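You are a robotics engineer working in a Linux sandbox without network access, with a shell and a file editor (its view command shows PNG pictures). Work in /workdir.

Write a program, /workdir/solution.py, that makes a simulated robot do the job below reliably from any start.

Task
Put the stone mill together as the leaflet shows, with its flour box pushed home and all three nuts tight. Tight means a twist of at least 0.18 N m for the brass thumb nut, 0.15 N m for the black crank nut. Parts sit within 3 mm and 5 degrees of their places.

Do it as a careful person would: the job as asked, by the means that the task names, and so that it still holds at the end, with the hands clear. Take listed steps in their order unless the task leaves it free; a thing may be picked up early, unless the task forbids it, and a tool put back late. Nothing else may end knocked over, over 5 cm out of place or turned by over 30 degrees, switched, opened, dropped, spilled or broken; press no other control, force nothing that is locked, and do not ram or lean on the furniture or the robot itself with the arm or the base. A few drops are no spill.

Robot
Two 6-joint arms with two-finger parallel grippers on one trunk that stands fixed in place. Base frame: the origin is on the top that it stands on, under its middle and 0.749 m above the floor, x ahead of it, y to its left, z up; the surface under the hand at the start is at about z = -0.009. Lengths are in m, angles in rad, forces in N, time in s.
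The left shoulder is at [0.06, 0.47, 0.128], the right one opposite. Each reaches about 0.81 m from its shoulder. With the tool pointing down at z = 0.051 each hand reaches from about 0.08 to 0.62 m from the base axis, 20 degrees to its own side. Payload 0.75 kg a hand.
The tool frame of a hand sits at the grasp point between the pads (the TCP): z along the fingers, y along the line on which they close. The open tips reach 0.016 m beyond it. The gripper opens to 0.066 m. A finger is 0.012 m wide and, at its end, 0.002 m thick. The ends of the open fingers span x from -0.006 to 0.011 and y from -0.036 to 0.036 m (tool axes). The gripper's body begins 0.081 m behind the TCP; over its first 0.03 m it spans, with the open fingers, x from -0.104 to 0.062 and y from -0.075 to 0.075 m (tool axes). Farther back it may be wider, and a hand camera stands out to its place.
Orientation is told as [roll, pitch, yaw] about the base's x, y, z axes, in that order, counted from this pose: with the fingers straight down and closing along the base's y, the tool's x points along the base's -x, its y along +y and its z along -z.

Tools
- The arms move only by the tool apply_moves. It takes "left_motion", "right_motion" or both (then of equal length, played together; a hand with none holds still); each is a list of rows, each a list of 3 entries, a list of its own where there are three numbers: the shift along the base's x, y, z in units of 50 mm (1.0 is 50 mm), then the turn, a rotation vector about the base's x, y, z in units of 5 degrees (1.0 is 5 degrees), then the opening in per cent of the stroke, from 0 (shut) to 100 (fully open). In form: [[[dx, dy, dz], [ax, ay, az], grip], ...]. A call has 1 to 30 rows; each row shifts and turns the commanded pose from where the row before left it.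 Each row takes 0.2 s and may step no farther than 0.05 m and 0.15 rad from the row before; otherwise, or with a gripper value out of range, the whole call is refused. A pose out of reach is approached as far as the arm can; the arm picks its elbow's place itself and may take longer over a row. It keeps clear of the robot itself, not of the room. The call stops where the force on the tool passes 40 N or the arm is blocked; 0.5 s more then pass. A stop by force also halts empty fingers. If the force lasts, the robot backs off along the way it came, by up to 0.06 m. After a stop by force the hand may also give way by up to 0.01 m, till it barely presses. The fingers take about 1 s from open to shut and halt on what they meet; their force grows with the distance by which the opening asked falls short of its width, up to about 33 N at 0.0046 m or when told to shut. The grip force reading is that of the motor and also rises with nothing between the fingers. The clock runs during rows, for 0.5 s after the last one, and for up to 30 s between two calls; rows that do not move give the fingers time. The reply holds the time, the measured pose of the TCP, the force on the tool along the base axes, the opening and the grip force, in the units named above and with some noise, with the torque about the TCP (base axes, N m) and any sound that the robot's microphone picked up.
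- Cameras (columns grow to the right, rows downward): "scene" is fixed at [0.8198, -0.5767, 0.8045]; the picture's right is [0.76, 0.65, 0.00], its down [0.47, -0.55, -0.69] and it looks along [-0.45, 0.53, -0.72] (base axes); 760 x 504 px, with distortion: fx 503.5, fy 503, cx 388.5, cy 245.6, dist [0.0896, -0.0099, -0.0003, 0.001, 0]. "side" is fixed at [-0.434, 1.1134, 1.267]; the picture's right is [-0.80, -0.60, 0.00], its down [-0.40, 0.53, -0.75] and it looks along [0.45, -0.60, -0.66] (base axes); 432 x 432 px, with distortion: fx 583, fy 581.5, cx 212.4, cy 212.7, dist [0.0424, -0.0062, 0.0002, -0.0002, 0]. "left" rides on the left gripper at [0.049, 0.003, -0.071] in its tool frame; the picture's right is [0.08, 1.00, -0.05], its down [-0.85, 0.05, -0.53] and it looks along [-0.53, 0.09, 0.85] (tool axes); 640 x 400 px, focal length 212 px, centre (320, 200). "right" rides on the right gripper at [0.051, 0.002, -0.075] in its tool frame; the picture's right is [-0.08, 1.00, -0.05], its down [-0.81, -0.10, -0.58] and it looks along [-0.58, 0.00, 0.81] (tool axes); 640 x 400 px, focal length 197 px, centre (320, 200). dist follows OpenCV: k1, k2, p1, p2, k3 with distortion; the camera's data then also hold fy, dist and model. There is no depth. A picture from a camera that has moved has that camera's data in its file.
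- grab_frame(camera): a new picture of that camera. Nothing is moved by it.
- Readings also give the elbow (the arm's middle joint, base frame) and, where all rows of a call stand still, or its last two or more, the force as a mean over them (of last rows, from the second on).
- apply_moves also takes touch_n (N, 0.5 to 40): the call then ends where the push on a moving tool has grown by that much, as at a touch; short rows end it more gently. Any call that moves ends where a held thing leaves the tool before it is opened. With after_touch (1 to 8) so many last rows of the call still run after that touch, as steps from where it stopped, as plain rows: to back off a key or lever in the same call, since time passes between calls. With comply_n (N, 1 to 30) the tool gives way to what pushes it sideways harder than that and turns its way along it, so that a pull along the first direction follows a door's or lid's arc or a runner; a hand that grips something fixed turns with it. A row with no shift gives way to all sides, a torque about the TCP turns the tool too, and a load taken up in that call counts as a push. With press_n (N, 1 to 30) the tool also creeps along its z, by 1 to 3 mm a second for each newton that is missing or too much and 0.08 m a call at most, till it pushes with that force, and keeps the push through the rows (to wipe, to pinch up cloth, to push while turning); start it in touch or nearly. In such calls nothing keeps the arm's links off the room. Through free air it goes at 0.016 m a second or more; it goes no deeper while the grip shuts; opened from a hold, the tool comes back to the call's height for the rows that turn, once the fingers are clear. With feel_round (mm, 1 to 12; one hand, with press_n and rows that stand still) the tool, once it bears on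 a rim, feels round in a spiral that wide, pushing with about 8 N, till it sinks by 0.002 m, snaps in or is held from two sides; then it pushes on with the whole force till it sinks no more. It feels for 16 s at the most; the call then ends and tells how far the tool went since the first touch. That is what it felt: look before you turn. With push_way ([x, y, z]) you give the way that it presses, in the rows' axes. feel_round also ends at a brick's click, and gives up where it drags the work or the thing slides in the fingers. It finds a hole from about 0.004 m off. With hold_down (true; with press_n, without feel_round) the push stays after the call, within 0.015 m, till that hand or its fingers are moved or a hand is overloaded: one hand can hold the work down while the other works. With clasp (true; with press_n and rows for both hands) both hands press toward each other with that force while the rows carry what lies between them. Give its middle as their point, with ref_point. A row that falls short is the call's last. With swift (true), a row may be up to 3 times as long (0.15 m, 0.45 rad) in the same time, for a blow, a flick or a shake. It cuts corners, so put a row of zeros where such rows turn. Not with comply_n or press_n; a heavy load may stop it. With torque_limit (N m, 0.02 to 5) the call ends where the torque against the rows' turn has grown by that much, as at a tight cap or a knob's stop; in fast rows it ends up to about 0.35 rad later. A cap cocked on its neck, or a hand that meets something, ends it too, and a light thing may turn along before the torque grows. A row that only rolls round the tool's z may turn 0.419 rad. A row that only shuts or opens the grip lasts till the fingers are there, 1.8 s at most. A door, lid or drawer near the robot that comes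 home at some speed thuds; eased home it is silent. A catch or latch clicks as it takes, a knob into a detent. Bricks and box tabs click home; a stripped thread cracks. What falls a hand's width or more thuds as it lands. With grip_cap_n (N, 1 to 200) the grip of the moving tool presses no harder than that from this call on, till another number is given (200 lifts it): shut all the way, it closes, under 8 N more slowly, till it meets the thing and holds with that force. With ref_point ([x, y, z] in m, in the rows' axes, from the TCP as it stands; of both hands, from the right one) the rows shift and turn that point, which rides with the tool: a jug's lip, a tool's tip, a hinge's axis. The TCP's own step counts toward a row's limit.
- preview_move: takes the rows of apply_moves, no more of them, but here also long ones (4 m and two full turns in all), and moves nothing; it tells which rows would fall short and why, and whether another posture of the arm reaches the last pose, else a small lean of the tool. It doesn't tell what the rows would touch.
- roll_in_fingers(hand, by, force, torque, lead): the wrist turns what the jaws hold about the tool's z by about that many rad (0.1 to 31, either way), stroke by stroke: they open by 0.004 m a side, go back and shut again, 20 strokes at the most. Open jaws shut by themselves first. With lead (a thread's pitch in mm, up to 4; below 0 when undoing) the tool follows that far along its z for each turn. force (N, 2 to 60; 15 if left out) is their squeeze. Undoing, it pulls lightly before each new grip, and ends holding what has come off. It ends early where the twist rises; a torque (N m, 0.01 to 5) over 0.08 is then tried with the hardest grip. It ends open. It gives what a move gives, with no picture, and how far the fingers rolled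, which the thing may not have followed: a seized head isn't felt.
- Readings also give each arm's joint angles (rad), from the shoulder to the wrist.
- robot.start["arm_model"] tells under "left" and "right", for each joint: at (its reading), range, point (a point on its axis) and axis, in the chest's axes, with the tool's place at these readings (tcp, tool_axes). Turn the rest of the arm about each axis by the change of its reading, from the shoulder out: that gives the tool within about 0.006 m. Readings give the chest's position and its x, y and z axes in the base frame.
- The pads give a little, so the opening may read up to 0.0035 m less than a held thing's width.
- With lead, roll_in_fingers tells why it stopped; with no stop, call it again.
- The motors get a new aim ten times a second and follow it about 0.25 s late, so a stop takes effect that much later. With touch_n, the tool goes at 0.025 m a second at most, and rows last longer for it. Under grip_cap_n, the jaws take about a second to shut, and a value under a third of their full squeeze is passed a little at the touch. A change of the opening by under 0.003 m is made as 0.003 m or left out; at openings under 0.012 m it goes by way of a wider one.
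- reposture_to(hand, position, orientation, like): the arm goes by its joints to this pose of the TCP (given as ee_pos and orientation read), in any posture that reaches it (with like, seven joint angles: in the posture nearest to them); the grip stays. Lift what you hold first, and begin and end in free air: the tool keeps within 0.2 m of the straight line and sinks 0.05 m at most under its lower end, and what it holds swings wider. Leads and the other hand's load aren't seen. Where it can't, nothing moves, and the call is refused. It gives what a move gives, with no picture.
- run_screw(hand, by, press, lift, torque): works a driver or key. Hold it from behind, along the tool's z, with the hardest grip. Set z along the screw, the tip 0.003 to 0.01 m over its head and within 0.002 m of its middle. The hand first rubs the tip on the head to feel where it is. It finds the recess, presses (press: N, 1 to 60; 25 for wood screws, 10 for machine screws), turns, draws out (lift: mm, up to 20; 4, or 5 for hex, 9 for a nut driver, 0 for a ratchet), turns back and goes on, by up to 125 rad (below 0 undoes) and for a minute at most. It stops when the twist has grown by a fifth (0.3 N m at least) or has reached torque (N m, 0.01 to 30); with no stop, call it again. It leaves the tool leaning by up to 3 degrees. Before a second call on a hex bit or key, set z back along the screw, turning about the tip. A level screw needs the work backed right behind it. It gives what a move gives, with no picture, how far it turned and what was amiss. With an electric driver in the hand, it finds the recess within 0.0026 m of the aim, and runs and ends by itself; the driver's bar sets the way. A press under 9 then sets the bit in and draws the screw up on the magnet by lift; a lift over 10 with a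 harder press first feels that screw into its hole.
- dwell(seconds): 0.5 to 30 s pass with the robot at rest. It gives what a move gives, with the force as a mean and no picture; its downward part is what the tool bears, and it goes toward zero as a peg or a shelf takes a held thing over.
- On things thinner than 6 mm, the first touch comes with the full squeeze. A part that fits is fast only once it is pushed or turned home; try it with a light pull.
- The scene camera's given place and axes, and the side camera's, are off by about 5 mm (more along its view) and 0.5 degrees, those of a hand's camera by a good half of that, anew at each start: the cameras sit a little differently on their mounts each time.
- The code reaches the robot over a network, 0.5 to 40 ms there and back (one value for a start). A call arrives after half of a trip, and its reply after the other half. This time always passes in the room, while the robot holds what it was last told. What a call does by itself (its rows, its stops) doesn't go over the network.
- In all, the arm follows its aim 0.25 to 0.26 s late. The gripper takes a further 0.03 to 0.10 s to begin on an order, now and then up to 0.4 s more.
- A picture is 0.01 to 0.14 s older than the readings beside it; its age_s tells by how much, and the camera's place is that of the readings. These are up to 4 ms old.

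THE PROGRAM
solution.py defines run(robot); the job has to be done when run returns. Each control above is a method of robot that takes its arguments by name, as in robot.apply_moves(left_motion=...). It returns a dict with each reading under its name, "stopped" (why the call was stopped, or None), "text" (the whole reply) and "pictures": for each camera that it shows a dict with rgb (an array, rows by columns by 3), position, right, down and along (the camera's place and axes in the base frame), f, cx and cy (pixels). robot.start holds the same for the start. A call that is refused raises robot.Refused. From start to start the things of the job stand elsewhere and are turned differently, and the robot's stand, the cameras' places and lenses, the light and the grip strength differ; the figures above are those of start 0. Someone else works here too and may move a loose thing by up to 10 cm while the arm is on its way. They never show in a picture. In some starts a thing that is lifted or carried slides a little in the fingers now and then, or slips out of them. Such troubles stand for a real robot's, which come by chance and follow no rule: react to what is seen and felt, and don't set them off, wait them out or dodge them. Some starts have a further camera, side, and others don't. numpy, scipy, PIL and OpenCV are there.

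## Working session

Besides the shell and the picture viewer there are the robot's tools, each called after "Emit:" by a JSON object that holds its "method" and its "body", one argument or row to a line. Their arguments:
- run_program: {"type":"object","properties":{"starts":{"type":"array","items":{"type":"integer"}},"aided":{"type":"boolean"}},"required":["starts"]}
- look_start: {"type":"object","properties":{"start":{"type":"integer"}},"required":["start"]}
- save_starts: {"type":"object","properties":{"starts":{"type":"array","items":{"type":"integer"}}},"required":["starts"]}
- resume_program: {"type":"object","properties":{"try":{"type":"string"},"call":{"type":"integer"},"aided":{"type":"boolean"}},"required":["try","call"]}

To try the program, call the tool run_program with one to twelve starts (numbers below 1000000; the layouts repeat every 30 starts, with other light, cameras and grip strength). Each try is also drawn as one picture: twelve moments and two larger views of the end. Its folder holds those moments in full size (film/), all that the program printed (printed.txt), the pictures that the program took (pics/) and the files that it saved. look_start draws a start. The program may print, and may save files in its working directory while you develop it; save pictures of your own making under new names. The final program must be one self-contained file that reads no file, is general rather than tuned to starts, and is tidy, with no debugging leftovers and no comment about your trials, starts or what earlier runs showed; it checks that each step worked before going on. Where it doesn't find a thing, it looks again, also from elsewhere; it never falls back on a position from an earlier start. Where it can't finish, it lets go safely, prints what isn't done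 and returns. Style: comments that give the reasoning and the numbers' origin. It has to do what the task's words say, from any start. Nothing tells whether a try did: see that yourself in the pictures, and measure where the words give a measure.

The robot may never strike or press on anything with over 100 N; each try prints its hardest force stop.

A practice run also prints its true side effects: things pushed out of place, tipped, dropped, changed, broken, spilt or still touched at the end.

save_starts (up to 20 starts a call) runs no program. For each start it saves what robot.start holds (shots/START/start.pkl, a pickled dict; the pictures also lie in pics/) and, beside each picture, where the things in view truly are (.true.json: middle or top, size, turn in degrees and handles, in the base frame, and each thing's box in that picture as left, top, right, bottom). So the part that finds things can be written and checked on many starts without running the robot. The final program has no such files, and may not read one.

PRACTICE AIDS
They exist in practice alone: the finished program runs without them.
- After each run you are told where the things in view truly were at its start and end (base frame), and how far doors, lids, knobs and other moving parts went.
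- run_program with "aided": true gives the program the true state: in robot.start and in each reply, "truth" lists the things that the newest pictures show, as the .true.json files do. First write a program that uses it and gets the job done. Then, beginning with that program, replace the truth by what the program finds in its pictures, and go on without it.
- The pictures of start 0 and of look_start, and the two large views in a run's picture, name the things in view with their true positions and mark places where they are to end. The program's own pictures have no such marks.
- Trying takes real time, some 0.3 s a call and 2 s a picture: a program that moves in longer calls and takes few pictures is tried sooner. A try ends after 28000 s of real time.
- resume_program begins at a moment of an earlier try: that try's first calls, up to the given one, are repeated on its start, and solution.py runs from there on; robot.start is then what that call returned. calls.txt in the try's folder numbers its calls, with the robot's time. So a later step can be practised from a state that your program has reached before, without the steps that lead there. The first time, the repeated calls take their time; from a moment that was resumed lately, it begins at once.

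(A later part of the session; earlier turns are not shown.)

```bash
cd /workdir && cat src/h_plans.py src/i_hands.py
```

```text
# ======================================================================================
# Choosing the arm, the hold and, where one move won't do, a place to set a part down
# ======================================================================================

TAKE_SPARE, DROP_SPARE = 0.016, 0.010  # the fingers' opening beyond a part's width
HOVER = 0.03                           # how far over its first gate a carried part arrives


@functools.cache
def hold_poses(shape, scale, hold, steepest):
    about, slant, flip, tilt = np.radians(combinations(hold.turns, hold.slants, [0, 180],
                                                       range(-steepest, steepest + 1, 10)))
    poses = (shift(hold.axis * scale * MM) @ turn(2, about) @ shift(*np.multiply(hold.point, scale * MM))
             @ turn(0, slant) @ turn(2, flip) @ turn(1, np.pi + tilt) @ shift(*-PAD))
    # Leaning fingers must not cut into a curved wall by more than the pads give.
    fingers = fingertip_shape(hold.width * scale).points[::6] * MM
    return [pose for pose in poses if shape.distance(apply(pose, fingers) / (scale * MM)).min() > -1.7]


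def toppled(part):
    return lean(part.pose) > 45 * DEG


def grasps(part, holds=None):
    """All tool poses (in the part's frame) that hold it, with each one's width and cost. A part
    that lies flat may leave the fingertips less depth above the table."""
    steepest, backs = (160, (0, 3)) if toppled(part) else (70, (0,))
    found = [(pose @ shift(z=-back * MM), hold.width * part.scale * MM, hold.cost + back / 3)
             for hold, back in itertools.product(holds or HOLDS[part.name], backs)
             for pose in hold_poses(part.shape, part.scale, hold, steepest)]
    return map(np.array, zip(*found))


def alike(name, pose):
    """All poses in which a part looks as it does in this one."""
    return pose @ turn(2, np.arange(LOOKS[name]) * 2 * np.pi / LOOKS[name])


def most_like(pose, poses):
    return poses[np.sum(poses[:, :3, :3] * pose[:3, :3], (1, 2)).argmax()]


def ways_to_set_down(part):
    """Upright; a toppled part also on the side that is most nearly down already."""
    models = ways_to_lie(part.name, part.scale)
    sides = [model.at(pose) for model in models for pose in alike(part.name, model.pose)
             if toppled(part) and abs(lean(pose) - 90 * DEG) < 10 * DEG]
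    sides.sort(key=lambda side: -side.pose[2, :3] @ part.pose[2, :3])
    return [model for model in models if not toppled(model)] + sides[:1]


def leaning(tools):
    """The cost of a tool's lean; beyond 60 degrees its camera sees little from above."""
    return (np.pi - lean(tools)) ** 2 + (np.pi - lean(tools)) ** 8


class Plan:
    def __init__(self, cost=np.inf, arm=None, grasp=None, width=None, goal=None):
        self.cost, self.arm, self.grasp, self.width, self.goal = cost, arm, grasp, width, goal


class Planner(Surveyor):
    def in_mill(self, place, yaw=0.0):
        return self.mill[0].pose @ shift(*np.multiply(place, self.scale * MM)) @ turn(2, yaw)

    def strain(self, arm, tools, way):
        """What it costs to work at tool poses and along a way from them: infinite out of reach;
        high for a leaning tool, a joint near its limit or a long reach (a soft, sticky arm)."""
        joints = arm.solve(tools)
        least = np.minimum(slack(joints), slack(arm.solve(shift(*way) @ tools)))
        cost = leaning(tools) + 2 * loads(joints)[0] + 2 * np.exp(-np.abs(least) / 0.12)
        for bad in (bad for side, bad in self.shunned if side is arm):
            cost += 2 * np.exp(-norm((joints - bad) * [2, 2, 2, 2, 2, 1]) ** 2)
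        return np.where(least > 0.03, cost, np.inf)

    def effort(self, arm, tools, openings, way, ignore, other=()):
        """The strain, and more where the open gripper has little room beside other things."""
        cost = self.strain(arm, tools, way)
        openings = np.broadcast_to(np.minimum(openings, STROKE), cost.shape)
        for opening, gone in itertools.product(np.unique(openings), np.arange(0.003, norm(way), 0.03)):
            chosen = np.isfinite(cost) & (openings == opening)
            if chosen.any():
                poses, back = np.unique(tools[chosen].round(5), axis=0, return_inverse=True)
                room = self.room(arm, arm.solve(shift(*gone * unit(way)) @ poses), opening,
                                 ignore=ignore, floor=0.003, other=other)[back.ravel()]
                spread = 0.005 if gone < 0.01 else 0.008
                cost[chosen] += np.where(room > 0.002, 2 * np.exp(-np.abs(room) / spread), np.inf)
        return cost

    def lift_way(self, part):
        """The spindle has to come out of its block first."""
        return UP * (0.06 if part.name == "spindle" else 0.045)

    def plan(self, part, goals, way, now=None, holds=None):
        """The cheapest way to bring a part (from the pose now) to one of the goals in one move."""
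        holds, widths, extra = grasps(part, holds)
        now, best = part.pose if now is None else now, Plan()
        for arm in self.arms:
            take = self.effort(arm, now @ holds, widths + TAKE_SPARE, self.lift_way(part), [part])
            able = np.flatnonzero(np.isfinite(take))
            if len(able):
                cost = (extra + take / 2)[able] + self.effort(arm, goals[:, None] @ holds[able],
                                                              widths[able] + DROP_SPARE, way, [part])
                goal, k = np.unravel_index(cost.argmin(), cost.shape)
                if cost.min() < best.cost:
                    best = Plan(cost.min(), arm, holds[able[k]], widths[able[k]], goals[goal])
        return best

    def lane(self):
        """The room that the box needs in front of the mill."""
        return Body("lane", LANE, self.mill[0].pose, self.scale)

    def free_places(self, part, model, shy_of=()):
        """Poses on the table between the arms for a part that lies like the model: two fingers'
        width from all else, and a hand's width more from the things that it is shy of."""
        x, y, z = combinations(np.arange(0.12, 0.55, 0.035), np.arange(-0.42, 0.43, 0.035),
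                               [self.table + 0.005])
        room = np.min([body.distance(np.c_[x, y, z]) - 0.02 * (body is self.mill[0])
                       - 0.09 * (body in shy_of) for body in [*self.others(part), self.lane()]], 0)
        free = room > norm(model.to_world(model.shape.corners)[:, :2]).max() + 0.025
        looks = 1 if toppled(model) else LOOKS[part.name]
        yaws = np.radians(range(0, 360 // looks, 15 if looks > 1 else 20))
        places = shift(x[free], y[free], self.table)[:, None] @ turn(2, yaws) @ model.pose
        return places.reshape(-1, 4, 4)

    def plan_by_table(self, part, goals, way, shy_of=()):
        """A move to a free place from which the goals are reached; its cost is that of both.
        A toppled part is stood up there, or laid on its side in a handier direction."""
        holds, widths, extra = grasps(part)
        lift, best = self.lift_way(part), Plan()
        takes = [self.effort(arm, part.pose @ holds, widths + TAKE_SPARE, lift, [part]) / 2
                 for arm in self.arms]
        puts = [extra + self.effort(arm, goals[:, None] @ holds, widths + DROP_SPARE, way,
                                    [part]).min(0) for arm in self.arms]

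        def roughly(places, other_ends):
            """For each place, the cost of a move that has one end there."""
            costs = []
            for arm, known in zip(self.arms, other_ends):
                few = np.argsort(known + leaning(places[0] @ holds) / 2)[:40]
                costs.append(known[few] + self.strain(arm, places[:, None] @ holds[few], lift) / 2)
            return np.min(costs, (0, 2))

        for model in ways_to_set_down(part):
            places = self.free_places(part, model, shy_of)
            if not len(places):
                continue
            rough = roughly(places, takes) + roughly(places, puts)
            for _ in range(12):
                if rough.min() >= best.cost - 1:
                    break
                place = places[rough.argmin()]
                rough[norm(places[:, :3, 3] - place[:3, 3]) < 0.05] = np.inf
                first = self.plan(part, alike(part.name, place), lift)
                first.cost = first.cost / 2 + self.plan(part, goals, way, place).cost
                best = min(best, first, key=lambda plan: plan.cost)
        return best

    def hooks(self, part, way):
        """Points at which the shut fingertips can drag a part that way, with their costs: 4 mm
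        deep in a flat part's holes, or else just over the table behind the part."""
        top = part.shape.high[2]
        holes = [part.to_world([*hole.middle[:2], top - 4]) for hole in part.shape.holes]
        behind = part.middle - np.outer(np.arange(0, 0.12, 0.002), unit(way))
        behind = [behind[np.argmax(part.distance(behind) > gap)] for gap in (0.01, 0.03)]
        return ([(point, 0) for point in holes if top < 20 and not toppled(part)]
                + [(np.r_[point[:2], self.table + 0.002], 3) for point in behind])

    def plan_drag(self, part):
        """Where to hook a part, and where to drag it: nearer to the shoulder and into the open."""
        best, cramped = Plan(), min(gap_to(self.others(part), part) - 0.002, 0.01)
        about, tilt = np.radians(combinations(range(0, 360, 15), range(-65, 66, 10)))
        lowest = shift(-PAD[0] + 0.0049 * np.sign(tilt), 0, -0.016)  # the tips' lower corner
        for way in 0.07 * turn(2, np.arange(0, 360, 30) * DEG)[:, :3, 0]:
            gaps = [gap_to(self.others(part), part.at(shift(*share * way) @ part.pose))
                    for share in (0.3, 0.6, 1)]
            hooks = self.hooks(part, way) if min(gaps) > cramped else []
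            for (point, cost), arm in itertools.product(hooks, self.arms):
                tools = shift(*point) @ turn(2, about) @ turn(1, np.pi + tilt) @ lowest
                tips = apply(tools, gripper_balls(0)[:, :3])
                clear = np.all(part.distance(tips) > gripper_balls(0)[:, 3] - 0.003 * (not cost), 1)
                costs = np.where(clear, self.effort(arm, tools, 0, way, [part]), np.inf)
                costs += cost + 30 * way @ unit(part.middle - arm.shoulder) - 40 * min(gaps[-1], 0.04)
                if costs.min() < best.cost:
                    best = Plan(costs.min(), arm, inverse(part.pose) @ tools[costs.argmin()], 0,
                                shift(*way) @ part.pose)
        return best


# ======================================================================================
# Taking, carrying and setting down
# ======================================================================================

class Hands(Planner):
    def turned_to_holes(self, stone, views, others):
        """A stone is speckled all over, but its two small holes are evenly dark."""
        angles = np.arange(0, 360, 3) * DEG
        radius = abs(stone.shape.holes[1].middle[1])
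        spots = np.c_[outline(disc(1.8, 0, radius), 8), np.full(8, stone.shape.high[2] - 0.5)]
        points = stone.to_world(apply(turn(2, angles), spots)).reshape(-1, 3)
        darkness = 0
        for view in views:
            bright = view.sample(view.project(points)).mean(1).reshape(-1, 8)
            bright = bright.mean(1) + bright.std(1)
            shown = view.shows(points, others).reshape(-1, 8).all(1)
            darkness += (shown * (1 - bright / np.median(bright))).reshape(2, -1).sum(0)
        return stone.at(stone.pose @ turn(2, angles[np.argmax(darkness)]))

    def spot(self, part, views, reach):
        """Measure the pose of a part from close by; None if it isn't there."""
        others, guesses = self.others(part), [part.pose]
        yaws = (np.arange(0, 90, 15) * DEG if part.name == "spindle" and lean(part.pose) < 0.5
                else np.linspace(-8, 8, 5) * reach)
        guesses += [pose for _, pose in search(views, part, spun(part, yaws), reach, others=others)[:4]]
        if part.name in STONES:  # their speckles mislead that search
            guesses += [*shift(*combinations(*[np.linspace(-0.5, 0.5, 5) * reach] * 2)) @ part.pose]
        tilt = 0.03 if part.name == "spindle" or part.pose[2, 3] > self.table + 0.03 else 0.003
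        leeway = [0.005, 0.005, 0.002, tilt, tilt, 0.1]
        fits = [fit_pose(views, [part.at(guess)], leeway, others) for guess in guesses]
        fit = max(fits, key=lambda fit: fit.support + 0.02 * (fit is fits[0]))
        if part.name in STONES and reach > 0.005:
            fit = fit_pose(views, [self.turned_to_holes(part.at(fit.pose), views, others)], leeway,
                           others, (2, 1.3, 0.8))
        if fit.support > (0.4 if reach > 0.005 else 0.25):
            part.pose = fit.pose
            return fit

    def look_at(self, arm, point, count=2):
        """Close pictures of a point, from well apart."""
        joints, distance, dip, bearing, _ = self.lookouts(arm, point, (0.13, 0.15, 0.18, 0.23),
                                                          (20, 35, 50, 70), range(-90, 91, 30), 10)
        views, costs = [], 15 * distance + np.abs(dip - 35 * DEG)
        for _ in range(count):
            chosen = self.go_to_best(arm, joints, costs + 0.3 * norm(joints - arm.joints))
            costs = costs + 2 * np.cos(bearing - bearing[chosen]) ** 2
            views.append(self.look(arm))
        return views

    def tell_way_up(self, part):
        """Look closely at a part that may have toppled. Each edge that a guess foretells speaks
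        for it if it is seen, and against it if not."""
        def evidence(pose):
            fits = []
            for view in views:
                part.pose = pose
                fits.append(self.spot(part, [view], 0.004) or Fit(pose))
            return sum(fit.count * (fit.support - 0.33) for fit in fits)

        arm, guesses = self.nearest(part.middle), []
        self.park(self.other(arm))
        views = self.look_at(arm, part.middle, 3)
        for model in ways_to_lie(part.name, part.scale):
            yaws = np.radians(range(0, 360, 10) if abs(model.pose[2, 2]) < 0.5 or LOOKS[part.name] == 1 else [0])
            poses = shift(*part.middle[:2], self.table) @ turn(2, yaws) @ model.pose
            guesses += [pose for _, pose in search(views, part, poses, 0.015, 0.002, self.others(part))[:6]]
        part.pose = max(guesses, key=evidence)

    def reach_for(self, part, plan, opening, measured=False):
        """Come down on a part, looking twice on the way: at the part, or at the mill if the
        part has just been measured there."""
        arm, expected = plan.arm, part.pose
        self.park(self.other(arm))
        arm.local = np.eye(4)
        self.travel(arm, arm.solve(shift(*self.lift_way(part)) @ part.pose @ plan.grasp), opening)
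        for reach, height in ((0.015, 0.022), (0.003, 0.016)):
            if measured:
                self.sight(arm)
            elif not self.spot(part, [self.look(arm)], reach):
                raise Moved(part)
            part.pose = most_like(expected, alike(part.name, part.pose))
            if norm(step_between(expected, part.pose) / ([0.015] * 3 + [0.2] * 3)) > 1:
                raise Trouble(f"the {part.name} lies otherwise than planned")
            arm.settle(shift(z=height) @ part.pose @ plan.grasp, 0.002 if reach > 0.005 else 0.0012)
        arm.settle(shift(z=0.003) @ part.pose @ plan.grasp, 0.002, 0.03)
        arm.settle(part.pose @ plan.grasp, 0.0012, 0.02)

    def drag(self, part, plan):
        arm = plan.arm
        self.reach_for(part, plan, 0)
        way = plan.goal[:3, 3] - part.pose[:3, 3]
        arm.move(shift(*way[:2], -0.002) @ part.pose @ plan.grasp, 0.03, touching=True)
        arm.move(shift(z=0.04) @ arm.pose, 0.05)
        part.pose = plan.goal
        raise Moved(part, "had to be dragged into reach")

    def grip(self, part, plan, measured=False):
        arm = plan.arm
        self.reach_for(part, plan, plan.width + TAKE_SPARE, measured)
        arm.set_opening(0)
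        if abs(arm.opening + 0.0015 - plan.width) > 0.003 + 0.03 * plan.width or arm.opening < 0.0015:
            arm.set_opening(plan.width + TAKE_SPARE)
            raise Moved(part)
        # The pads have pushed the part into their middle and square to themselves.
        slip = step_between(np.eye(4), inverse(arm.pose) @ part.pose @ plan.grasp)
        self.loose.remove(part)
        arm.held = part.at(nudged(np.eye(4), slip * [1, 0, 1, 0, 1, 0]) @ inverse(plan.grasp))

    def take(self, part, plan):
        arm = plan.arm
        self.grip(part, plan)
        arm.move(shift(*self.lift_way(part)) @ arm.pose, 0.06)
        self.check_hold(arm, self.look(arm))

    def check_hold(self, arm, view):
        """Measure how the part lies between the pads: it can slide and turn in their plane. The
        greater a slip and the fewer the edges in sight, the more clearly it has to show."""
        held, to_tool = arm.held, arm.mount @ inverse(view.pose)
        own = View(view.picture, arm.mount, [view.blockers[0].at(np.eye(4))]
                   + [body.at(to_tool @ body.pose) for body in self.mill])
        points, along = own.edges(held, gap=3)
        if len(points) < 22:
            return Fit(held.pose)
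        x, z, tilt = combinations(np.arange(-5, 6), np.arange(-8, 9), np.arange(-45, 46, 1.5))
        slips = shift(x * MM + PAD[0], 0, z * MM + PAD[2]) @ turn(1, tilt * DEG) @ shift(*-PAD)
        scores, size = own.move_scores(points, along, slips), norm(np.c_[x, z, tilt])
        fits = [fit_pose([own], [held.at(slips[np.argmax(scores - doubt * size)] @ held.pose)],
                         [0.002, 0.0005, 0.001, 0.02, 0.025, 0.02], pivot=PAD)
                for doubt in (1, 0.005, 0.001)]
        fit = max(fits, key=lambda fit: fit.support - fits.index(fit) * (0.02 + 1 / len(points)))
        held.pose = fit.pose
        return fit

    def sight(self, arm):
        """One picture shows both the mill and the held part."""
        view = self.look(arm)
        carried = [arm.held.at(arm.pose @ arm.held.pose)] if arm.held else []
        correction = self.anchor(view, carried)
        if correction is not None:
            arm.local = correction @ arm.local
        if arm.held:
            self.check_hold(arm, view)
        return view

    def let_go(self, arm, way=0.04 * UP):
        """Open the fingers a little and draw them up; the part counts as loose again."""
        part = arm.held.at(arm.pose @ arm.held.pose)
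        arm.set_opening(arm.opening + 0.0015 + DROP_SPARE)
        arm.held = None
        self.loose.append(part)
        arm.move(shift(*way) @ arm.pose, 0.06)
        return part

    def set_down(self, arm, goal):
        self.travel(arm, arm.solve(shift(z=0.04) @ goal @ inverse(arm.held.pose)))
        self.check_hold(arm, self.look(arm))
        for height, speed in ((0.007, 0.05), (-0.002, 0.015)):
            arm.move(shift(z=height) @ goal @ inverse(arm.held.pose), speed, touching=height < 0)
        self.let_go(arm).pose = goal
```

```bash
cd /workdir && cat src/j_fit.py src/k_box.py
```

```text
# ======================================================================================
# Fitting the parts that are lowered into place
# ======================================================================================

SAG = 6 * DEG  # of the crank on the spindle's square, till its nut holds it


class Fitter(Hands):
    def top_gate(self, seat):
        """The height of the highest thing that the part has to get over."""
        threaded = any(body.name == "spindle" for body in self.mill) and not any(seat.place[:2])
        return SPINDLE_TIP if threaded else seat.gates[0]

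    def over_seat(self, seat, goal, height):
        """The part's pose with its foot at a height (mm) in the mill. Till the bridge is on the
        studs, the spindle leans in its bush, and what goes over it has to follow."""
        pose = shift(z=(height - seat.place[2]) * self.scale * MM) @ goal
        if seat.gates[0] > STUD_TIP and (seat.name != "bridge" or height > STUD_TIP + 6):
            spindle = self.named("spindle")
            pose[:2, 3] = spindle.to_world([0, 0, min(height, SPINDLE_TIP) - FOOT])[:2]
            if seat.name in ("runner", "crank"):
                pose = pose @ turn(2, wrap(heading(spindle.pose) - heading(pose), np.pi / 2))
        return pose

    def height(self, arm):
        """Of the held part's foot, in the mill's mm."""
        return self.mill[0].to_shape((arm.pose @ arm.held.pose)[:3, 3])[2]

    def ease_down(self, arm, seat, goal):
        """Lower the held part to its rest; False if it sticks for good. The fits have about
        0.5 mm of play, the arm errs by as much and the hold gives way at about 8 N. So the part
        goes down wriggling, in steps that press with 5 N at most where it catches on a gate;
        there it is lifted clear and comes down a little aside. A nut feels round twice as wide,
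        since it sinks by only 1.5 mm where it finds the thread and falls off where it doesn't."""
        def tool(height):
            return shift(*aside) @ self.over_seat(seat, goal, height) @ inverse(arm.held.pose)

        aside, catches, end, wide = np.zeros(2), 0, seat.rest - 2 * seat.screwed, 1 + seat.screwed
        twist = {"bed": 1, "runner": 2, "crank": 2, "casing": 0.4, "bridge": 0.4}.get(seat.name, 0)
        while catches < 10:
            before = self.height(arm)
            ahead = [before - gate - 3 for gate in [*seat.gates, end] if gate < before + 4]
            free = min(ahead, default=0) > 5
            step = min(*ahead, 12) if free else 4 + 0.3 * catches
            arm.wriggle(tool(max(before - step, end - 3 / wide)), arm.held.pose[:3, 3],
                        0.0006 if free else 0.001 * wide, twist * (1 + catches / 3) * DEG,
                        6 if free else 12 * wide)
            caught = before - self.height(arm) < 1
            if self.height(arm) < (seat.rest + 2.5 if caught else end + 0.5):
                self.sight(arm)
                if self.height(arm) < seat.rest + (0.6 * catches - 0.3 if seat.screwed else 3):
                    return True
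            if caught:
                if catches and self.height(arm) < min(seat.gates[-1] - 3, end + 10):
                    return True  # past the last gate, only the hand keeps it from sliding home
                catches += 1
                aside = 0.0004 * wide * catches ** 0.5 * turn(2, 2.4 * catches)[:2, 0]  # a spiral
                arm.move(tool(self.height(arm) + 4), 0.02, touching=True)
                self.sight(arm)
            elif free:
                aside = np.zeros(2)
        return False

    def inspect(self, point, arm=None):
        """Close pictures of a point on the mill, by the hand that is there unless one is named."""
        arm = arm or min(self.arms, key=lambda arm: norm(arm.pose[:3, 3] - point))
        self.park(self.other(arm))
        views = self.look_at(arm, point)
        for view in views:
            self.anchor(view)
        return views

    def measure_spindle(self, views):
        spindle = self.named("spindle")
        others = self.others(spindle)
        fits = [fit_pose(views, [spindle.at(spindle.pose @ turn(2, yaw * DEG))],
                         [0.0002, 0.0002, 0.001, 0.03, 0.03, 0.1], others, (6, 4, 2.5, 1.5, 0.8))
                for yaw in (0, -15, 15, -30, 30, 45)]
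        best = max(fits, key=lambda fit: fit.support + 0.02 * (fit is fits[0]))
        spindle.pose = best.pose
        return fits

    def put_on(self, arm, seat, goal):
        def tool(height):
            return self.over_seat(seat, goal, height) @ inverse(arm.held.pose)

        self.travel(arm, arm.solve(shift(z=HOVER) @ tool(self.top_gate(seat))))
        self.sight(arm)
        arm.move(tool(seat.gates[0] + 12), 0.05)
        self.sight(arm)
        arm.settle(tool(seat.gates[0] + 4), 0.001 if seat.screwed else 0.004, 0.03)
        if not self.ease_down(arm, seat, goal) and self.height(arm) > seat.gates[0] - 6:
            self.shunned.append((arm, arm.joints))
            arm.move(tool(self.top_gate(seat) + 20), 0.04)
            raise Trouble(f"the {seat.name} doesn't go on")

    def measure_among(self, part, poses, views):
        """Fit a part that lies near one of the poses, most likely the first; give the support."""
        fits = [fit_pose(views, [part.at(pose)], [0.001, 0.001, 0.003, 0.05, 0.05, 0.05],
                         self.others(part), (4, 2.5, 1.5, 0.8)) for pose in poses]
        fit = max(fits, key=lambda fit: fit.support * fit.count / (fit.count + 10) + 0.05 * (fit is fits[0]))
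        part.pose = fit.pose
        return fit.support * (fit.count > 30)

    def rests(self, part, seat):
        """Within the task's 3 mm and 5 degrees; a nut comes straight only as it is turned."""
        x, y, z = self.mill[0].to_shape(part.pose[:3, 3]) - [*seat.place[:2], seat.rest]
        return (np.hypot(x, y) < 3.5 and abs(z) < 2.5 + seat.screwed
                and lean(part.pose) < (10 if seat.name == "crank" or seat.screwed else 4) * DEG)

    def nearest_goal(self, part, seat):
        return most_like(part.pose, alike(seat.name, self.in_mill(seat.place, seat.yaw)))

    def by_seat(self, part, seat):
        """Whether a part of the seat's kind is in it or over it."""
        x, y, z = self.mill[0].to_shape(part.pose[:3, 3]) - seat.place
        return part.name == seat.name and np.hypot(x, y) < 25 and z > -10

    def seen_by_seat(self, part, seat):
        """Look closely for a part in its seat or caught above it, and measure it."""
        goal = self.nearest_goal(part, seat)
        home = self.over_seat(seat, goal, seat.rest)
        poses = [home @ turn(1, SAG * (seat.name == "crank")), part.pose]
        poses += [self.over_seat(seat, goal, z) for z in np.arange(seat.rest, seat.gates[0] + 3, 5)]
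        poses += [shift(z=0.006) @ home @ turn(0, tilt * DEG) for tilt in (-7, 7)]
        views = self.inspect(self.mill[0].to_world([*seat.place[:2], seat.rest + 20]))
        return self.measure_among(part, poses, views) > 0.33

    def check_seat(self, arm, part, seat):
        """Measure a part that has just been let go: at a glance, else from close by."""
        home = self.over_seat(seat, self.nearest_goal(part, seat), seat.rest)
        poses = [home @ turn(1, SAG * (seat.name == "crank")), part.pose]
        if not (self.rests(part, seat) and self.measure_among(part, poses, [self.sight(arm)]) > 0.5
                and self.rests(part, seat)):
            part.pose = poses[1]
            if not self.seen_by_seat(part, seat):
                raise Moved(part)

    def see_home(self, part, seat):
        """Take hold again of a part that has stayed up, till it lies in its seat."""
        for _ in range(4):
            goal = self.nearest_goal(part, seat)
            if self.rests(part, seat):
                self.loose.remove(part)
                free = seat.name in ("hopper", *TURNING) or seat.screwed
                self.mill.append(part if free else part.at(goal))
                return
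            plan = self.plan(part, goal[None], 0.01 * UP)
            if plan.arm is None:  # too cocked to be taken along its axis; the pads will right it
                part.pose = shift(*part.middle - part.at(goal).middle) @ goal
                plan = self.plan(part, goal[None], 0.01 * UP)
            if plan.arm is None:
                raise Moved(part, "is stuck above its seat")
            arm = plan.arm
            self.grip(part, plan, measured=True)
            self.shunned.append((arm, arm.joints))
            self.sight(arm)
            lifted = self.over_seat(seat, goal, self.height(arm) + 4) @ inverse(arm.held.pose)
            arm.move(lifted, 0.02, touching=True)
            self.sight(arm)
            self.ease_down(arm, seat, goal)
            part = self.let_go(arm)
            self.check_seat(arm, part, seat)
        raise Trouble(f"the {seat.name} is stuck above its seat")


# ======================================================================================
# The flour box
# ======================================================================================

BOX_LENGTH = 92  # mm, behind its front; it has about 2 mm of play sideways and in height
BOX_OUT = 38     # mm; this far out, the finger behind its front is still clear of the base
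BOX_FORCE = 30   # N; a drawer is said to take up to 25


class Drawer(Fitter):
    def box_pose(self, out, lift=0.0, aside=0.0):
        return self.in_mill((FRONT - out, aside, SEATS[0].rest + lift))

    def box_out(self, pose):
        return FRONT - self.mill[0].to_shape(apply(pose, 0.02 * UP))[0]

    def entered(self, box):
        """Whether the box's far end is in the base's opening."""
        x, y, z = self.mill[0].to_shape(box.to_world([BOX_LENGTH, 0, 0]))
        return FRONT - 2 < x < FRONT + BOX_LENGTH + 9 and abs(y) < 9 and z < 20

    def slide(self, arm, end, most, aside=0.0):
        """Push the held box in till it stands out by so much; False if it won't go. The force
        grows till the box gives, and is taken off again: the arm would spring 2 mm a newton."""
        def tool(out):
            return self.box_pose(out, 0.8, aside) @ inverse(arm.held.pose)

        out, force, gone = self.box_out(arm.pose @ arm.held.pose), 0.0, 0.0
        while out > end and force <= most:
            arm.push(tool(max(out - 3 - np.clip(gone, 0, 7), end - 2)),
                     arm.held.to_world([BOX_LENGTH, 0, 19]), force * self.mill[0].pose[:3, 0])
            gone = out - (out := self.box_out(arm.pose @ arm.held.pose))
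            if gone > 2 and out < 4:  # as good as home; a last firm push will do
                most = min(most, force + 6)
            force = max(force + (3 if gone < 1.5 else -2 if gone > 9 else 0), 0)
        arm.move(tool(out), touching=True)
        return out <= end

    def slide_in(self, arm):
        """Bring the held box to the opening and slide it in as far as this hold allows. Where it
        catches on the opening's edge, it backs off and comes again a little aside."""
        def tool(out, lift, aside=0.0):
            return self.box_pose(BOX_LENGTH + out, lift, aside) @ inverse(arm.held.pose)

        self.travel(arm, arm.solve(tool(18, 30)))
        self.sight(arm)
        arm.move(tool(14, 6), 0.04)
        for count, aside in enumerate((0, 1.2, -1.2, 0, 2.4, -2.4, 0)):
            self.sight(arm)
            arm.settle(tool(5, 1.5, aside), 0.001, 0.02)
            if self.slide(arm, BOX_LENGTH - 5, min(6 + 6 * count, BOX_FORCE), aside):
                self.slide(arm, BOX_OUT + 8, BOX_FORCE, aside / 2)
                return self.let_go(arm)
            arm.move(tool(8, 1.5), 0.02, touching=True)
        arm.move(tool(18, 6), 0.02, touching=True)
        raise Trouble("the box doesn't go in")

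    def seen_in_base(self, box):
        """Look closely for the box anywhere along its way, and measure it. Far out, its front
        sinks to the table."""
        outs = np.arange(0, BOX_LENGTH + 6, 3)
        sunk = np.clip((outs - 30) / 4, 0, SEATS[0].rest)
        poses = [self.box_pose(out, -low) @ turn(1, -low / max(out, 1))
                 for out, low in zip(outs, sunk) if abs(out - self.box_out(box.pose)) < 20]
        return self.measure_among(box, poses, self.inspect(box.to_world([-10, 0, 25]))) > 0.3

    def push_home(self, box):
        """Push it in by its knob till it is seen to be home. The pictures err by up to 2.5 mm,
        so what is left after a second firm push from another side is taken for that."""
        for allowed in (1.8, 3, 3, 3.5, 3.5):
            plan = self.plan(box, self.box_pose(0)[None], 0.02 * UP, holds=BY_KNOB)
            if plan.arm is None:
                break
            arm = plan.arm
            self.grip(box, plan)
            self.sight(arm)
            self.slide(arm, -15, BOX_FORCE)  # wrist and pads give by up to 10 mm unnoticed
            self.shunned.append((arm, arm.joints))
            box = self.let_go(arm, 0.04 * UP - 0.02 * self.mill[0].pose[:3, 0])
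            box.pose = self.box_pose(max(self.box_out(box.pose), 0))
            if not self.seen_in_base(box):
                raise Moved(box)
            if self.box_out(box.pose) < allowed:
                self.loose.remove(box)
                self.mill.append(box)
                return
        raise Stuck("the box doesn't go home")
```

```bash
cd /workdir && cat src/l_nuts.py src/m_job.py
```

```text
# ======================================================================================
# Running the nuts down and tightening them
# ======================================================================================

NUT_TURNS = 6.0    # from a thread's tip to the seat: 7.5 mm of M8, or 5 mm of M5
LIGHT_GRIP = 12    # N; the pads then slip on a seated nut at about 0.2 N m
TIGHT = 0.3        # N m; the task's 0.18 and 0.15, and room for the reading's error
ENOUGH = 0.22      # N m; will do where the pads keep slipping even in the hardest grip
NUT_SPARE = 0.012  # the opening beyond a nut's width, on the way back
CAGE_SPARE = 0.005  # the same for the fingers round the crank's handle
CAGE_PLAY = 1.5 * DEG  # what that leaves the crank to either side
CAGE_GIVE = 5 * DEG    # of the arm that holds the crank, under the last pull on the nut


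class Screwer(Drawer):
    def arc(self, arm, nut, hold, opening, other):
        """The cost and the tool poses of the best stroke that turns a nut clockwise."""
        tools = nut.pose @ turn(2, np.arange(0, -720, -7.5) * DEG) @ hold
        under = self.named("bridge")
        costs = self.effort(arm, shift(z=-0.007) @ tools, opening + 0.008, 0.01 * UP, [nut, under], other)
        jerks = np.abs(np.diff(arm.solve(tools), axis=0)).max(1) > 0.4
        best = np.inf, tools[:0]
        for first, count in itertools.product(range(48), range(6, 42)):
            run = slice(first, first + count)
            cost = costs[run].max() + 40 / count
            if cost < best[0] and not jerks[run][:-1].any():
                best = cost, tools[run]
        return best

    def best_stroke(self, nut, arms, other=()):
        hold, = HOLDS[nut.name]
        poses = (shift(*np.multiply(hold.point, self.scale * MM))
                 @ turn(1, np.pi + np.radians(range(-60, 61, 10))) @ shift(*-PAD))
        opening = hold.width * self.scale * MM + NUT_SPARE
        return min(((*self.arc(arm, nut, pose, opening, other), arm) for arm in arms for pose in poses),
                   key=lambda stroke: stroke[0])

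    def plan_cage(self, nut):
        """A hold round the crank's handle for one hand, and a stroke for the other one."""
        crank, level = self.named("crank"), self.in_mill(SEATS[-2].place, SEATS[-2].yaw)
        holds, (width, *_), _ = grasps(crank, BY_HANDLE)
        tools, options = shift(z=-0.003) @ level @ holds, []
        for helper in self.arms:
            costs = self.effort(helper, tools, width + TAKE_SPARE, 0.03 * UP, [crank])
            outward = np.round(np.degrees(np.arcsin(-holds[:, 0, 2])), -1)
            for tilt, flip in itertools.product(range(30, 71, 10), (-1, 1)):
                k = np.argmin(np.where((outward == tilt) & (flip * holds[:, 2, 0] > 0), costs, np.inf))
                if np.isfinite(costs[k]):
                    # The helper counts as 12 mm nearer: the robot keeps its two hands apart.
                    near = helper.bodies(shift(*-0.012 * level[:3, 0]) @ tools[k], width + CAGE_SPARE)
                    cost, *stroke = self.best_stroke(nut, [self.other(helper)], near)
                    options.append((cost + costs[k] / 3, Plan(0, helper, holds[k], width, level), stroke))
        return min(options, key=lambda option: option[0], default=(np.inf, None, (None, None)))

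    def crank_error(self, plan):
        """Bring the open fingers up to the handle; give how far the crank is turned from where
        the leaflet shows it."""
        arm, crank = plan.arm, self.named("crank")
        self.park(self.other(arm))
        self.travel(arm, arm.solve(crank.pose @ plan.grasp @ shift(z=-0.035)), plan.width + 0.03)
        self.spot(crank, [self.sight(arm)], 0.01)
        return heading(inverse(plan.goal) @ crank.pose)

    def cage(self, plan, start, end):
        """Put the fingers loosely round the handle: it can't go round, but it can come level.
        Then lead it from the one error to the other."""
        arm = plan.arm
        tools = (shift(z=-0.003) @ plan.goal @ turn(2, np.linspace(start, end, 6)) @ plan.grasp
                 @ shift(z=0.003))
        arm.settle(tools[0], 0.0015, 0.03)
        arm.set_opening(plan.width + CAGE_SPARE)
        arm.trace(tools, touching=True)
        self.named("crank").pose = plan.goal

    def open_cage(self, plan):
        plan.arm.set_opening(plan.width + 0.03)
        plan.arm.move(plan.arm.pose @ shift(z=-0.035), 0.04)

    def point_crank(self, plan):
        for _ in range(4):
            error = self.crank_error(plan)
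            if abs(error) < 2 * DEG:
                return
            self.cage(plan, error, -np.sign(error) * CAGE_PLAY)
            self.open_cage(plan)

    def twist(self, arm):
        """The torque on a nut. Of all joints the wrist's roll has the least friction (0.04 N m),
        and it feels the share that lies along the tool."""
        along = arm.told_pose[:3, 2]
        return np.dot(arm.reply[arm.side + "_ft_torque"], along) / along[2] - 0.04

    def pull_tight(self, arm, tools):
        """Turn on in steps of 4 degrees till the twist is TIGHT; give the highest one felt.
        A leaning tool reads it less steadily, so there two readings in a row have to agree."""
        tools = [tool for a, b in zip(tools[:12], tools[1:])
                 for tool in (nudged(a, step_between(a, b) / 2), b)]
        twists, peak, span = [0.0], 0.0, 1 + (lean(tools[0]) < 155 * DEG)
        for tool in tools:
            arm.trace([tool], touching=True)
            twists.append(self.twist(arm))
            peak = max(peak, np.mean(twists[-span:]))
            if peak > TIGHT or len(twists) > 7 and peak < 0.1:
                break
        return peak

    def screw(self, arm, tools, nut, seat):
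        """Run a nut down with a light grip, stroke by stroke, and pull it tight with a hard one.
        Gives the turns that it took; None if it didn't come tight."""
        opening = HOLDS[nut.name][0].width * self.scale * MM + NUT_SPARE
        way = max((nut.pose - self.in_mill(seat.place))[2, 3], 0)
        needed, next_try = (NUT_TURNS, NUT_TURNS + 0.2) if way > 0.0035 else (2.0, 0.0)
        self.travel(arm, arm.solve(shift(z=0.025) @ tools[0]), opening)
        self.sight(arm)
        turns, peaks, tight = 0.0, [], False
        while not tight and turns < needed + 4 and np.sum(np.greater(peaks, 0.1)) < 5:
            stroke = shift(z=-way * min(turns / needed, 1)) @ tools
            arm.settle(stroke[0], 0.0012)
            if turns < next_try:
                arm.set_opening(0, grip_cap_n=LIGHT_GRIP)
                limit = 0.1 if turns > needed - 2 else 0.5
                if not arm.trace(stroke[1:], touching=True, torque_limit=limit):
                    next_try = turns
            else:
                arm.set_opening(0, grip_cap_n=200)
                peaks.append(self.pull_tight(arm, stroke))
                tight = peaks[-1] > TIGHT or len(peaks) > 1 and min(peaks[-2:]) > ENOUGH
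                next_try = turns + 0.5 * (peaks[-1] < 0.1)
            arm.set_opening(opening, grip_cap_n=200)
            reached = np.argmin(norm(arm.solve(stroke) - arm.joints))
            turns += max(reached, 1) / 48
            if not tight:
                arm.trace(stroke[reached::-1])
                arm.restate_aim()
        arm.move(shift(z=0.03) @ arm.pose, 0.05)
        nut.pose = shift(z=-way) @ nut.pose
        return turns if tight else None

    def tighten(self, seat):
        """Make a nut tight and see that it is down; give the turns that it took."""
        nut = self.mill[SEATS.index(seat) + 1]
        nut.pose = self.over_seat(seat, self.in_mill(seat.place), self.mill[0].to_shape(nut.pose[:3, 3])[2])
        if seat.name == "crank nut":  # the spindle turns freely, so the crank has to be held
            cost, cage, (tools, arm) = self.plan_cage(nut)
        else:
            (cost, tools, arm), cage = self.best_stroke(nut, self.arms), None
        if not np.isfinite(cost):
            raise Stuck(f"the {seat.name} can't be reached for turning")
        if cage:
            self.cage(cage, self.crank_error(cage), CAGE_PLAY + CAGE_GIVE)
        else:
            self.park(self.other(arm))
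        try:
            turns = self.screw(arm, tools, nut, seat)
        finally:
            if cage:
                self.open_cage(cage)
        views = self.inspect(nut.middle, arm)
        support = self.measure_among(nut, shift(z=np.array([0, 0.003, 0.006])) @ nut.pose, views)
        if support < 0.3 and not turns and nut is self.mill[-1]:
            raise Moved(self.mill.pop(), "has come off")
        if not turns or self.mill[0].to_shape(nut.pose[:3, 3])[2] > seat.place[2] + 2.5:
            raise Trouble(f"the {seat.name} isn't tight")
        if cage:
            self.point_crank(cage)
        return turns

    def tighten_in_turn(self, seat):
        """Either thumb nut may press the bridge down and so loosen the other one. They are
        tightened in turn till one is found to be tight still."""
        self.tighten(seat)
        before = SEATS[SEATS.index(seat) - 1]
        for other in (before, seat, before) * (before.name == seat.name):
            if self.tighten(other) < 0.6:
                return


# ======================================================================================
# The job
# ======================================================================================

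class Job(Screwer):
    def __init__(self, robot):
        super().__init__(robot)
        self.todo = list(SEATS)
        self.lost = []      # parts that have to be looked for
        self.carried = None  # the plan by which the latest part was taken

    def get_bearings(self):
        """Find the leaflet's stand and the base, calibrate, then find the loose parts."""
        views, self.unseen = [], TALLEST
        for arm in self.arms:
            for swing in (1.0, 1.8, 0.2):  # folded up like this, the arms pass over everything
                self.travel(arm, PARKED + np.eye(6)[0] * swing * arm.mirror)
                views.append(self.look(arm))
            self.park(arm)
        fixed = self.fixed_views()
        self.loose = self.fit_leaflet(views + fixed, self.leaflet_places(views + fixed), (12, 8, 6))
        for base in self.find_base(fixed)[:2] or self.find_base(views)[:2]:
            if views := self.calibrate(base):
                break
        else:
            raise Stuck("the mill's base is nowhere to be seen")
        rough = [leaflet.pose for leaflet in self.loose] or self.leaflet_places(views)
        self.loose = self.fit_leaflet(views, rough, (10, 6, 4, 2)) or self.loose
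        self.find(["block"] + [seat.name for seat in SEATS if seat.name != "spindle"], views)
        self.loose.append(self.spindle_in_block())

    def spindle_in_block(self):
        pose = self.named("block").pose @ shift(z=4 * self.scale * MM)
        return Body("spindle", SHAPES["spindle"], pose, self.scale)

    def goals(self, name):
        """The poses to which the next part of that name is carried, and the way it comes by."""
        seat = next(seat for seat in self.todo if seat.name == name)
        if name == "box":
            return self.box_pose(BOX_OUT)[None], -0.075 * self.mill[0].pose[:3, 0]
        rise = (self.top_gate(seat) - seat.place[2]) * self.scale * MM + HOVER
        return alike(name, self.in_mill(seat.place, seat.yaw)), rise * UP

    def movable(self):
        """The loose parts that can be set down elsewhere; the spindle doesn't stand by itself."""
        return [part for part in self.loose
                if part.name in HOLDS and (part.name != "spindle" or toppled(part))]

    def shift_aside(self, part, dearest=np.inf, shy_of=()):
        """Move a part to a free and handy place, if there is a plan that costs less than that."""
        plan = self.plan_by_table(part, *self.goals(part.name), shy_of)
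        if plan.cost < dearest:
            self.take(part, plan)
            self.set_down(plan.arm, plan.goal)
        return plan.cost < dearest

    def make_room(self, part):
        """No hand gets at the part: shift a close neighbour, or else drag the part itself."""
        for other in sorted(self.movable(), key=lambda other: gap_to([other], part)):
            if (other is not part and gap_to([other], part) < 0.07
                    and self.shift_aside(other, shy_of=[part])):
                return
        plan = self.plan_drag(part)
        if plan.arm is None:
            raise Stuck(f"no hand can get at the {part.name}")
        self.drag(part, plan)

    def in_the_way(self, part):
        """Whether a part lies in the box's lane, or where the growing mill would shut it in."""
        if gap_to([self.lane()], part) < 0 or gap_to(self.mill, part) > 0.08:
            return gap_to([self.lane()], part) < 0
        earlier = itertools.takewhile(lambda seat: seat.name != part.name, SEATS)
        built = [Body(seat.name, SHAPES[seat.name], self.in_mill(seat.place, seat.yaw), self.scale)
                 for seat in earlier]
        holds, widths, extra = grasps(part)
        now, later = (min(np.min(extra + self.effort(arm, part.pose @ holds, widths + TAKE_SPARE,
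                                                     self.lift_way(part), [part], others))
                          for arm in self.arms) for others in ([], built))
        return later > now + 2

    def fetch(self, name):
        """Take up a part in a hold that suits its seat, by way of the table if need be."""
        for _ in range(6):
            plan, part = min(((self.plan(part, *self.goals(name)), part) for part in self.loose
                              if part.name == name), key=lambda found: found[0].cost)
            if plan.cost > 5 and part in self.movable() and self.shift_aside(part, plan.cost - 0.5):
                continue
            if plan.arm is None:
                self.make_room(part)
                continue
            if name in ("runner", "bridge", "crank"):
                self.measure_spindle(self.inspect(self.named("spindle").to_world([0, 0, 110]), plan.arm))
            self.carried = plan
            return self.take(part, plan)
        raise Stuck(f"no hand can bring the {name} to its seat")

    def put_box_in(self):
        if not self.entered(self.named("box")):
            for part in self.movable():
                if part.name != "box" and self.in_the_way(part):
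                    self.shift_aside(part)
            self.fetch("box")
            self.slide_in(self.carried.arm)
        self.push_home(self.named("box"))

    def put_in(self, seat):
        part = next((part for part in self.loose if self.by_seat(part, seat)), None)
        if part is None:
            if not any(arm.held for arm in self.arms):
                self.fetch(seat.name)
            arm = self.carried.arm
            self.put_on(arm, seat, self.carried.goal)
            part = self.let_go(arm)
            self.check_seat(arm, part, seat)
        self.see_home(part, seat)

    def look_for(self, part, seat):
        """Find a lost part: by its seat if it was over that, the spindle in its block, else
        on the table."""
        last = part.middle * [1, 1, 0]
        if (self.entered(part) and self.seen_in_base(part) if part.name == "box"
                else self.by_seat(part, seat) and self.seen_by_seat(part, seat)):
            return self.loose.append(part)
        if part.name == "spindle":
            part, arm = self.spindle_in_block(), self.nearest(self.named("block").middle)
            self.loose.append(part)  # for the arm to keep clear of
            try:
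                views = self.look_at(arm, part.middle, 1)
            finally:
                self.loose.remove(part)
            if self.spot(part, views, 0.015):
                return self.loose.append(part)
        self.find([part.name], near=last)

    def miss(self, part):
        """Note that a part isn't where it was; the spindle may have gone with its block."""
        for body in [self.named("block")] * (part.name == "spindle" and part in self.loose) + [part]:
            self.lost.append(body)
            if body in self.loose:
                self.loose.remove(body)
                self.mirages.append(body.middle)

    def recover(self, seat):
        """Get back to knowing where everything is, and to empty hands but for the spindle."""
        for arm in self.arms:
            if arm.held and arm.held.name != "spindle":
                self.put_away(arm)
        while self.lost:
            self.look_for(self.lost[0], seat)
            self.lost.pop(0)
        while self.doubtful:
            self.tell_way_up(self.doubtful.pop())

    def put_away(self, arm):
        """Set a held part down at the handiest free place, the spindle in its block."""
        places = ([self.spindle_in_block().pose] if arm.held.name == "spindle"
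                  else self.free_places(arm.held, laid_down(arm.held.name, self.scale)))
        places = np.array([alike(arm.held.name, place) for place in places]).reshape(-1, 4, 4)
        tools = places @ inverse(arm.held.pose)
        few = np.argsort(self.strain(arm, tools, 0.05 * UP) + 5 * norm(tools[:, :3, 3] - arm.pose[:3, 3]))[:300]
        costs = self.effort(arm, tools[few], arm.opening + DROP_SPARE, 0.05 * UP, [])
        self.set_down(arm, places[few[costs.argmin()]])

    def do_step(self, seat):
        self.shunned = []
        for _ in range(12):
            try:
                if not self.loose or self.unseen and not self.lost:
                    self.get_bearings()
                self.recover(seat)
                if seat.name == "box":
                    return self.put_box_in()
                if len(self.mill) + len(self.todo) == len(SEATS) + 1:
                    self.put_in(seat)
                return self.tighten_in_turn(seat) if seat.screwed else None
            except Trouble as trouble:
                print(f"At the {seat.name}: {trouble}.")
                if isinstance(trouble, Moved):
                    self.miss(trouble.part)
        raise Stuck(f"the {seat.name} has failed twelve times")

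    def withdraw(self):
        for arm in sorted(self.arms, key=lambda arm: -arm.pose[2, 3]):
            with contextlib.suppress(Trouble):
                if arm.held:
                    self.put_away(arm)
                self.park(arm)

    def work(self):
        try:
            while self.todo:
                self.do_step(self.todo[0])
                self.todo.pop(0)
            print("The mill is put together.")
        except (Stuck, Trouble, self.robot.Refused) as reason:
            print(f"Stopped, since {reason}. Not done: {', '.join(seat.name for seat in self.todo)}.")
        self.withdraw()


def run(robot):
    Job(robot).work()
```

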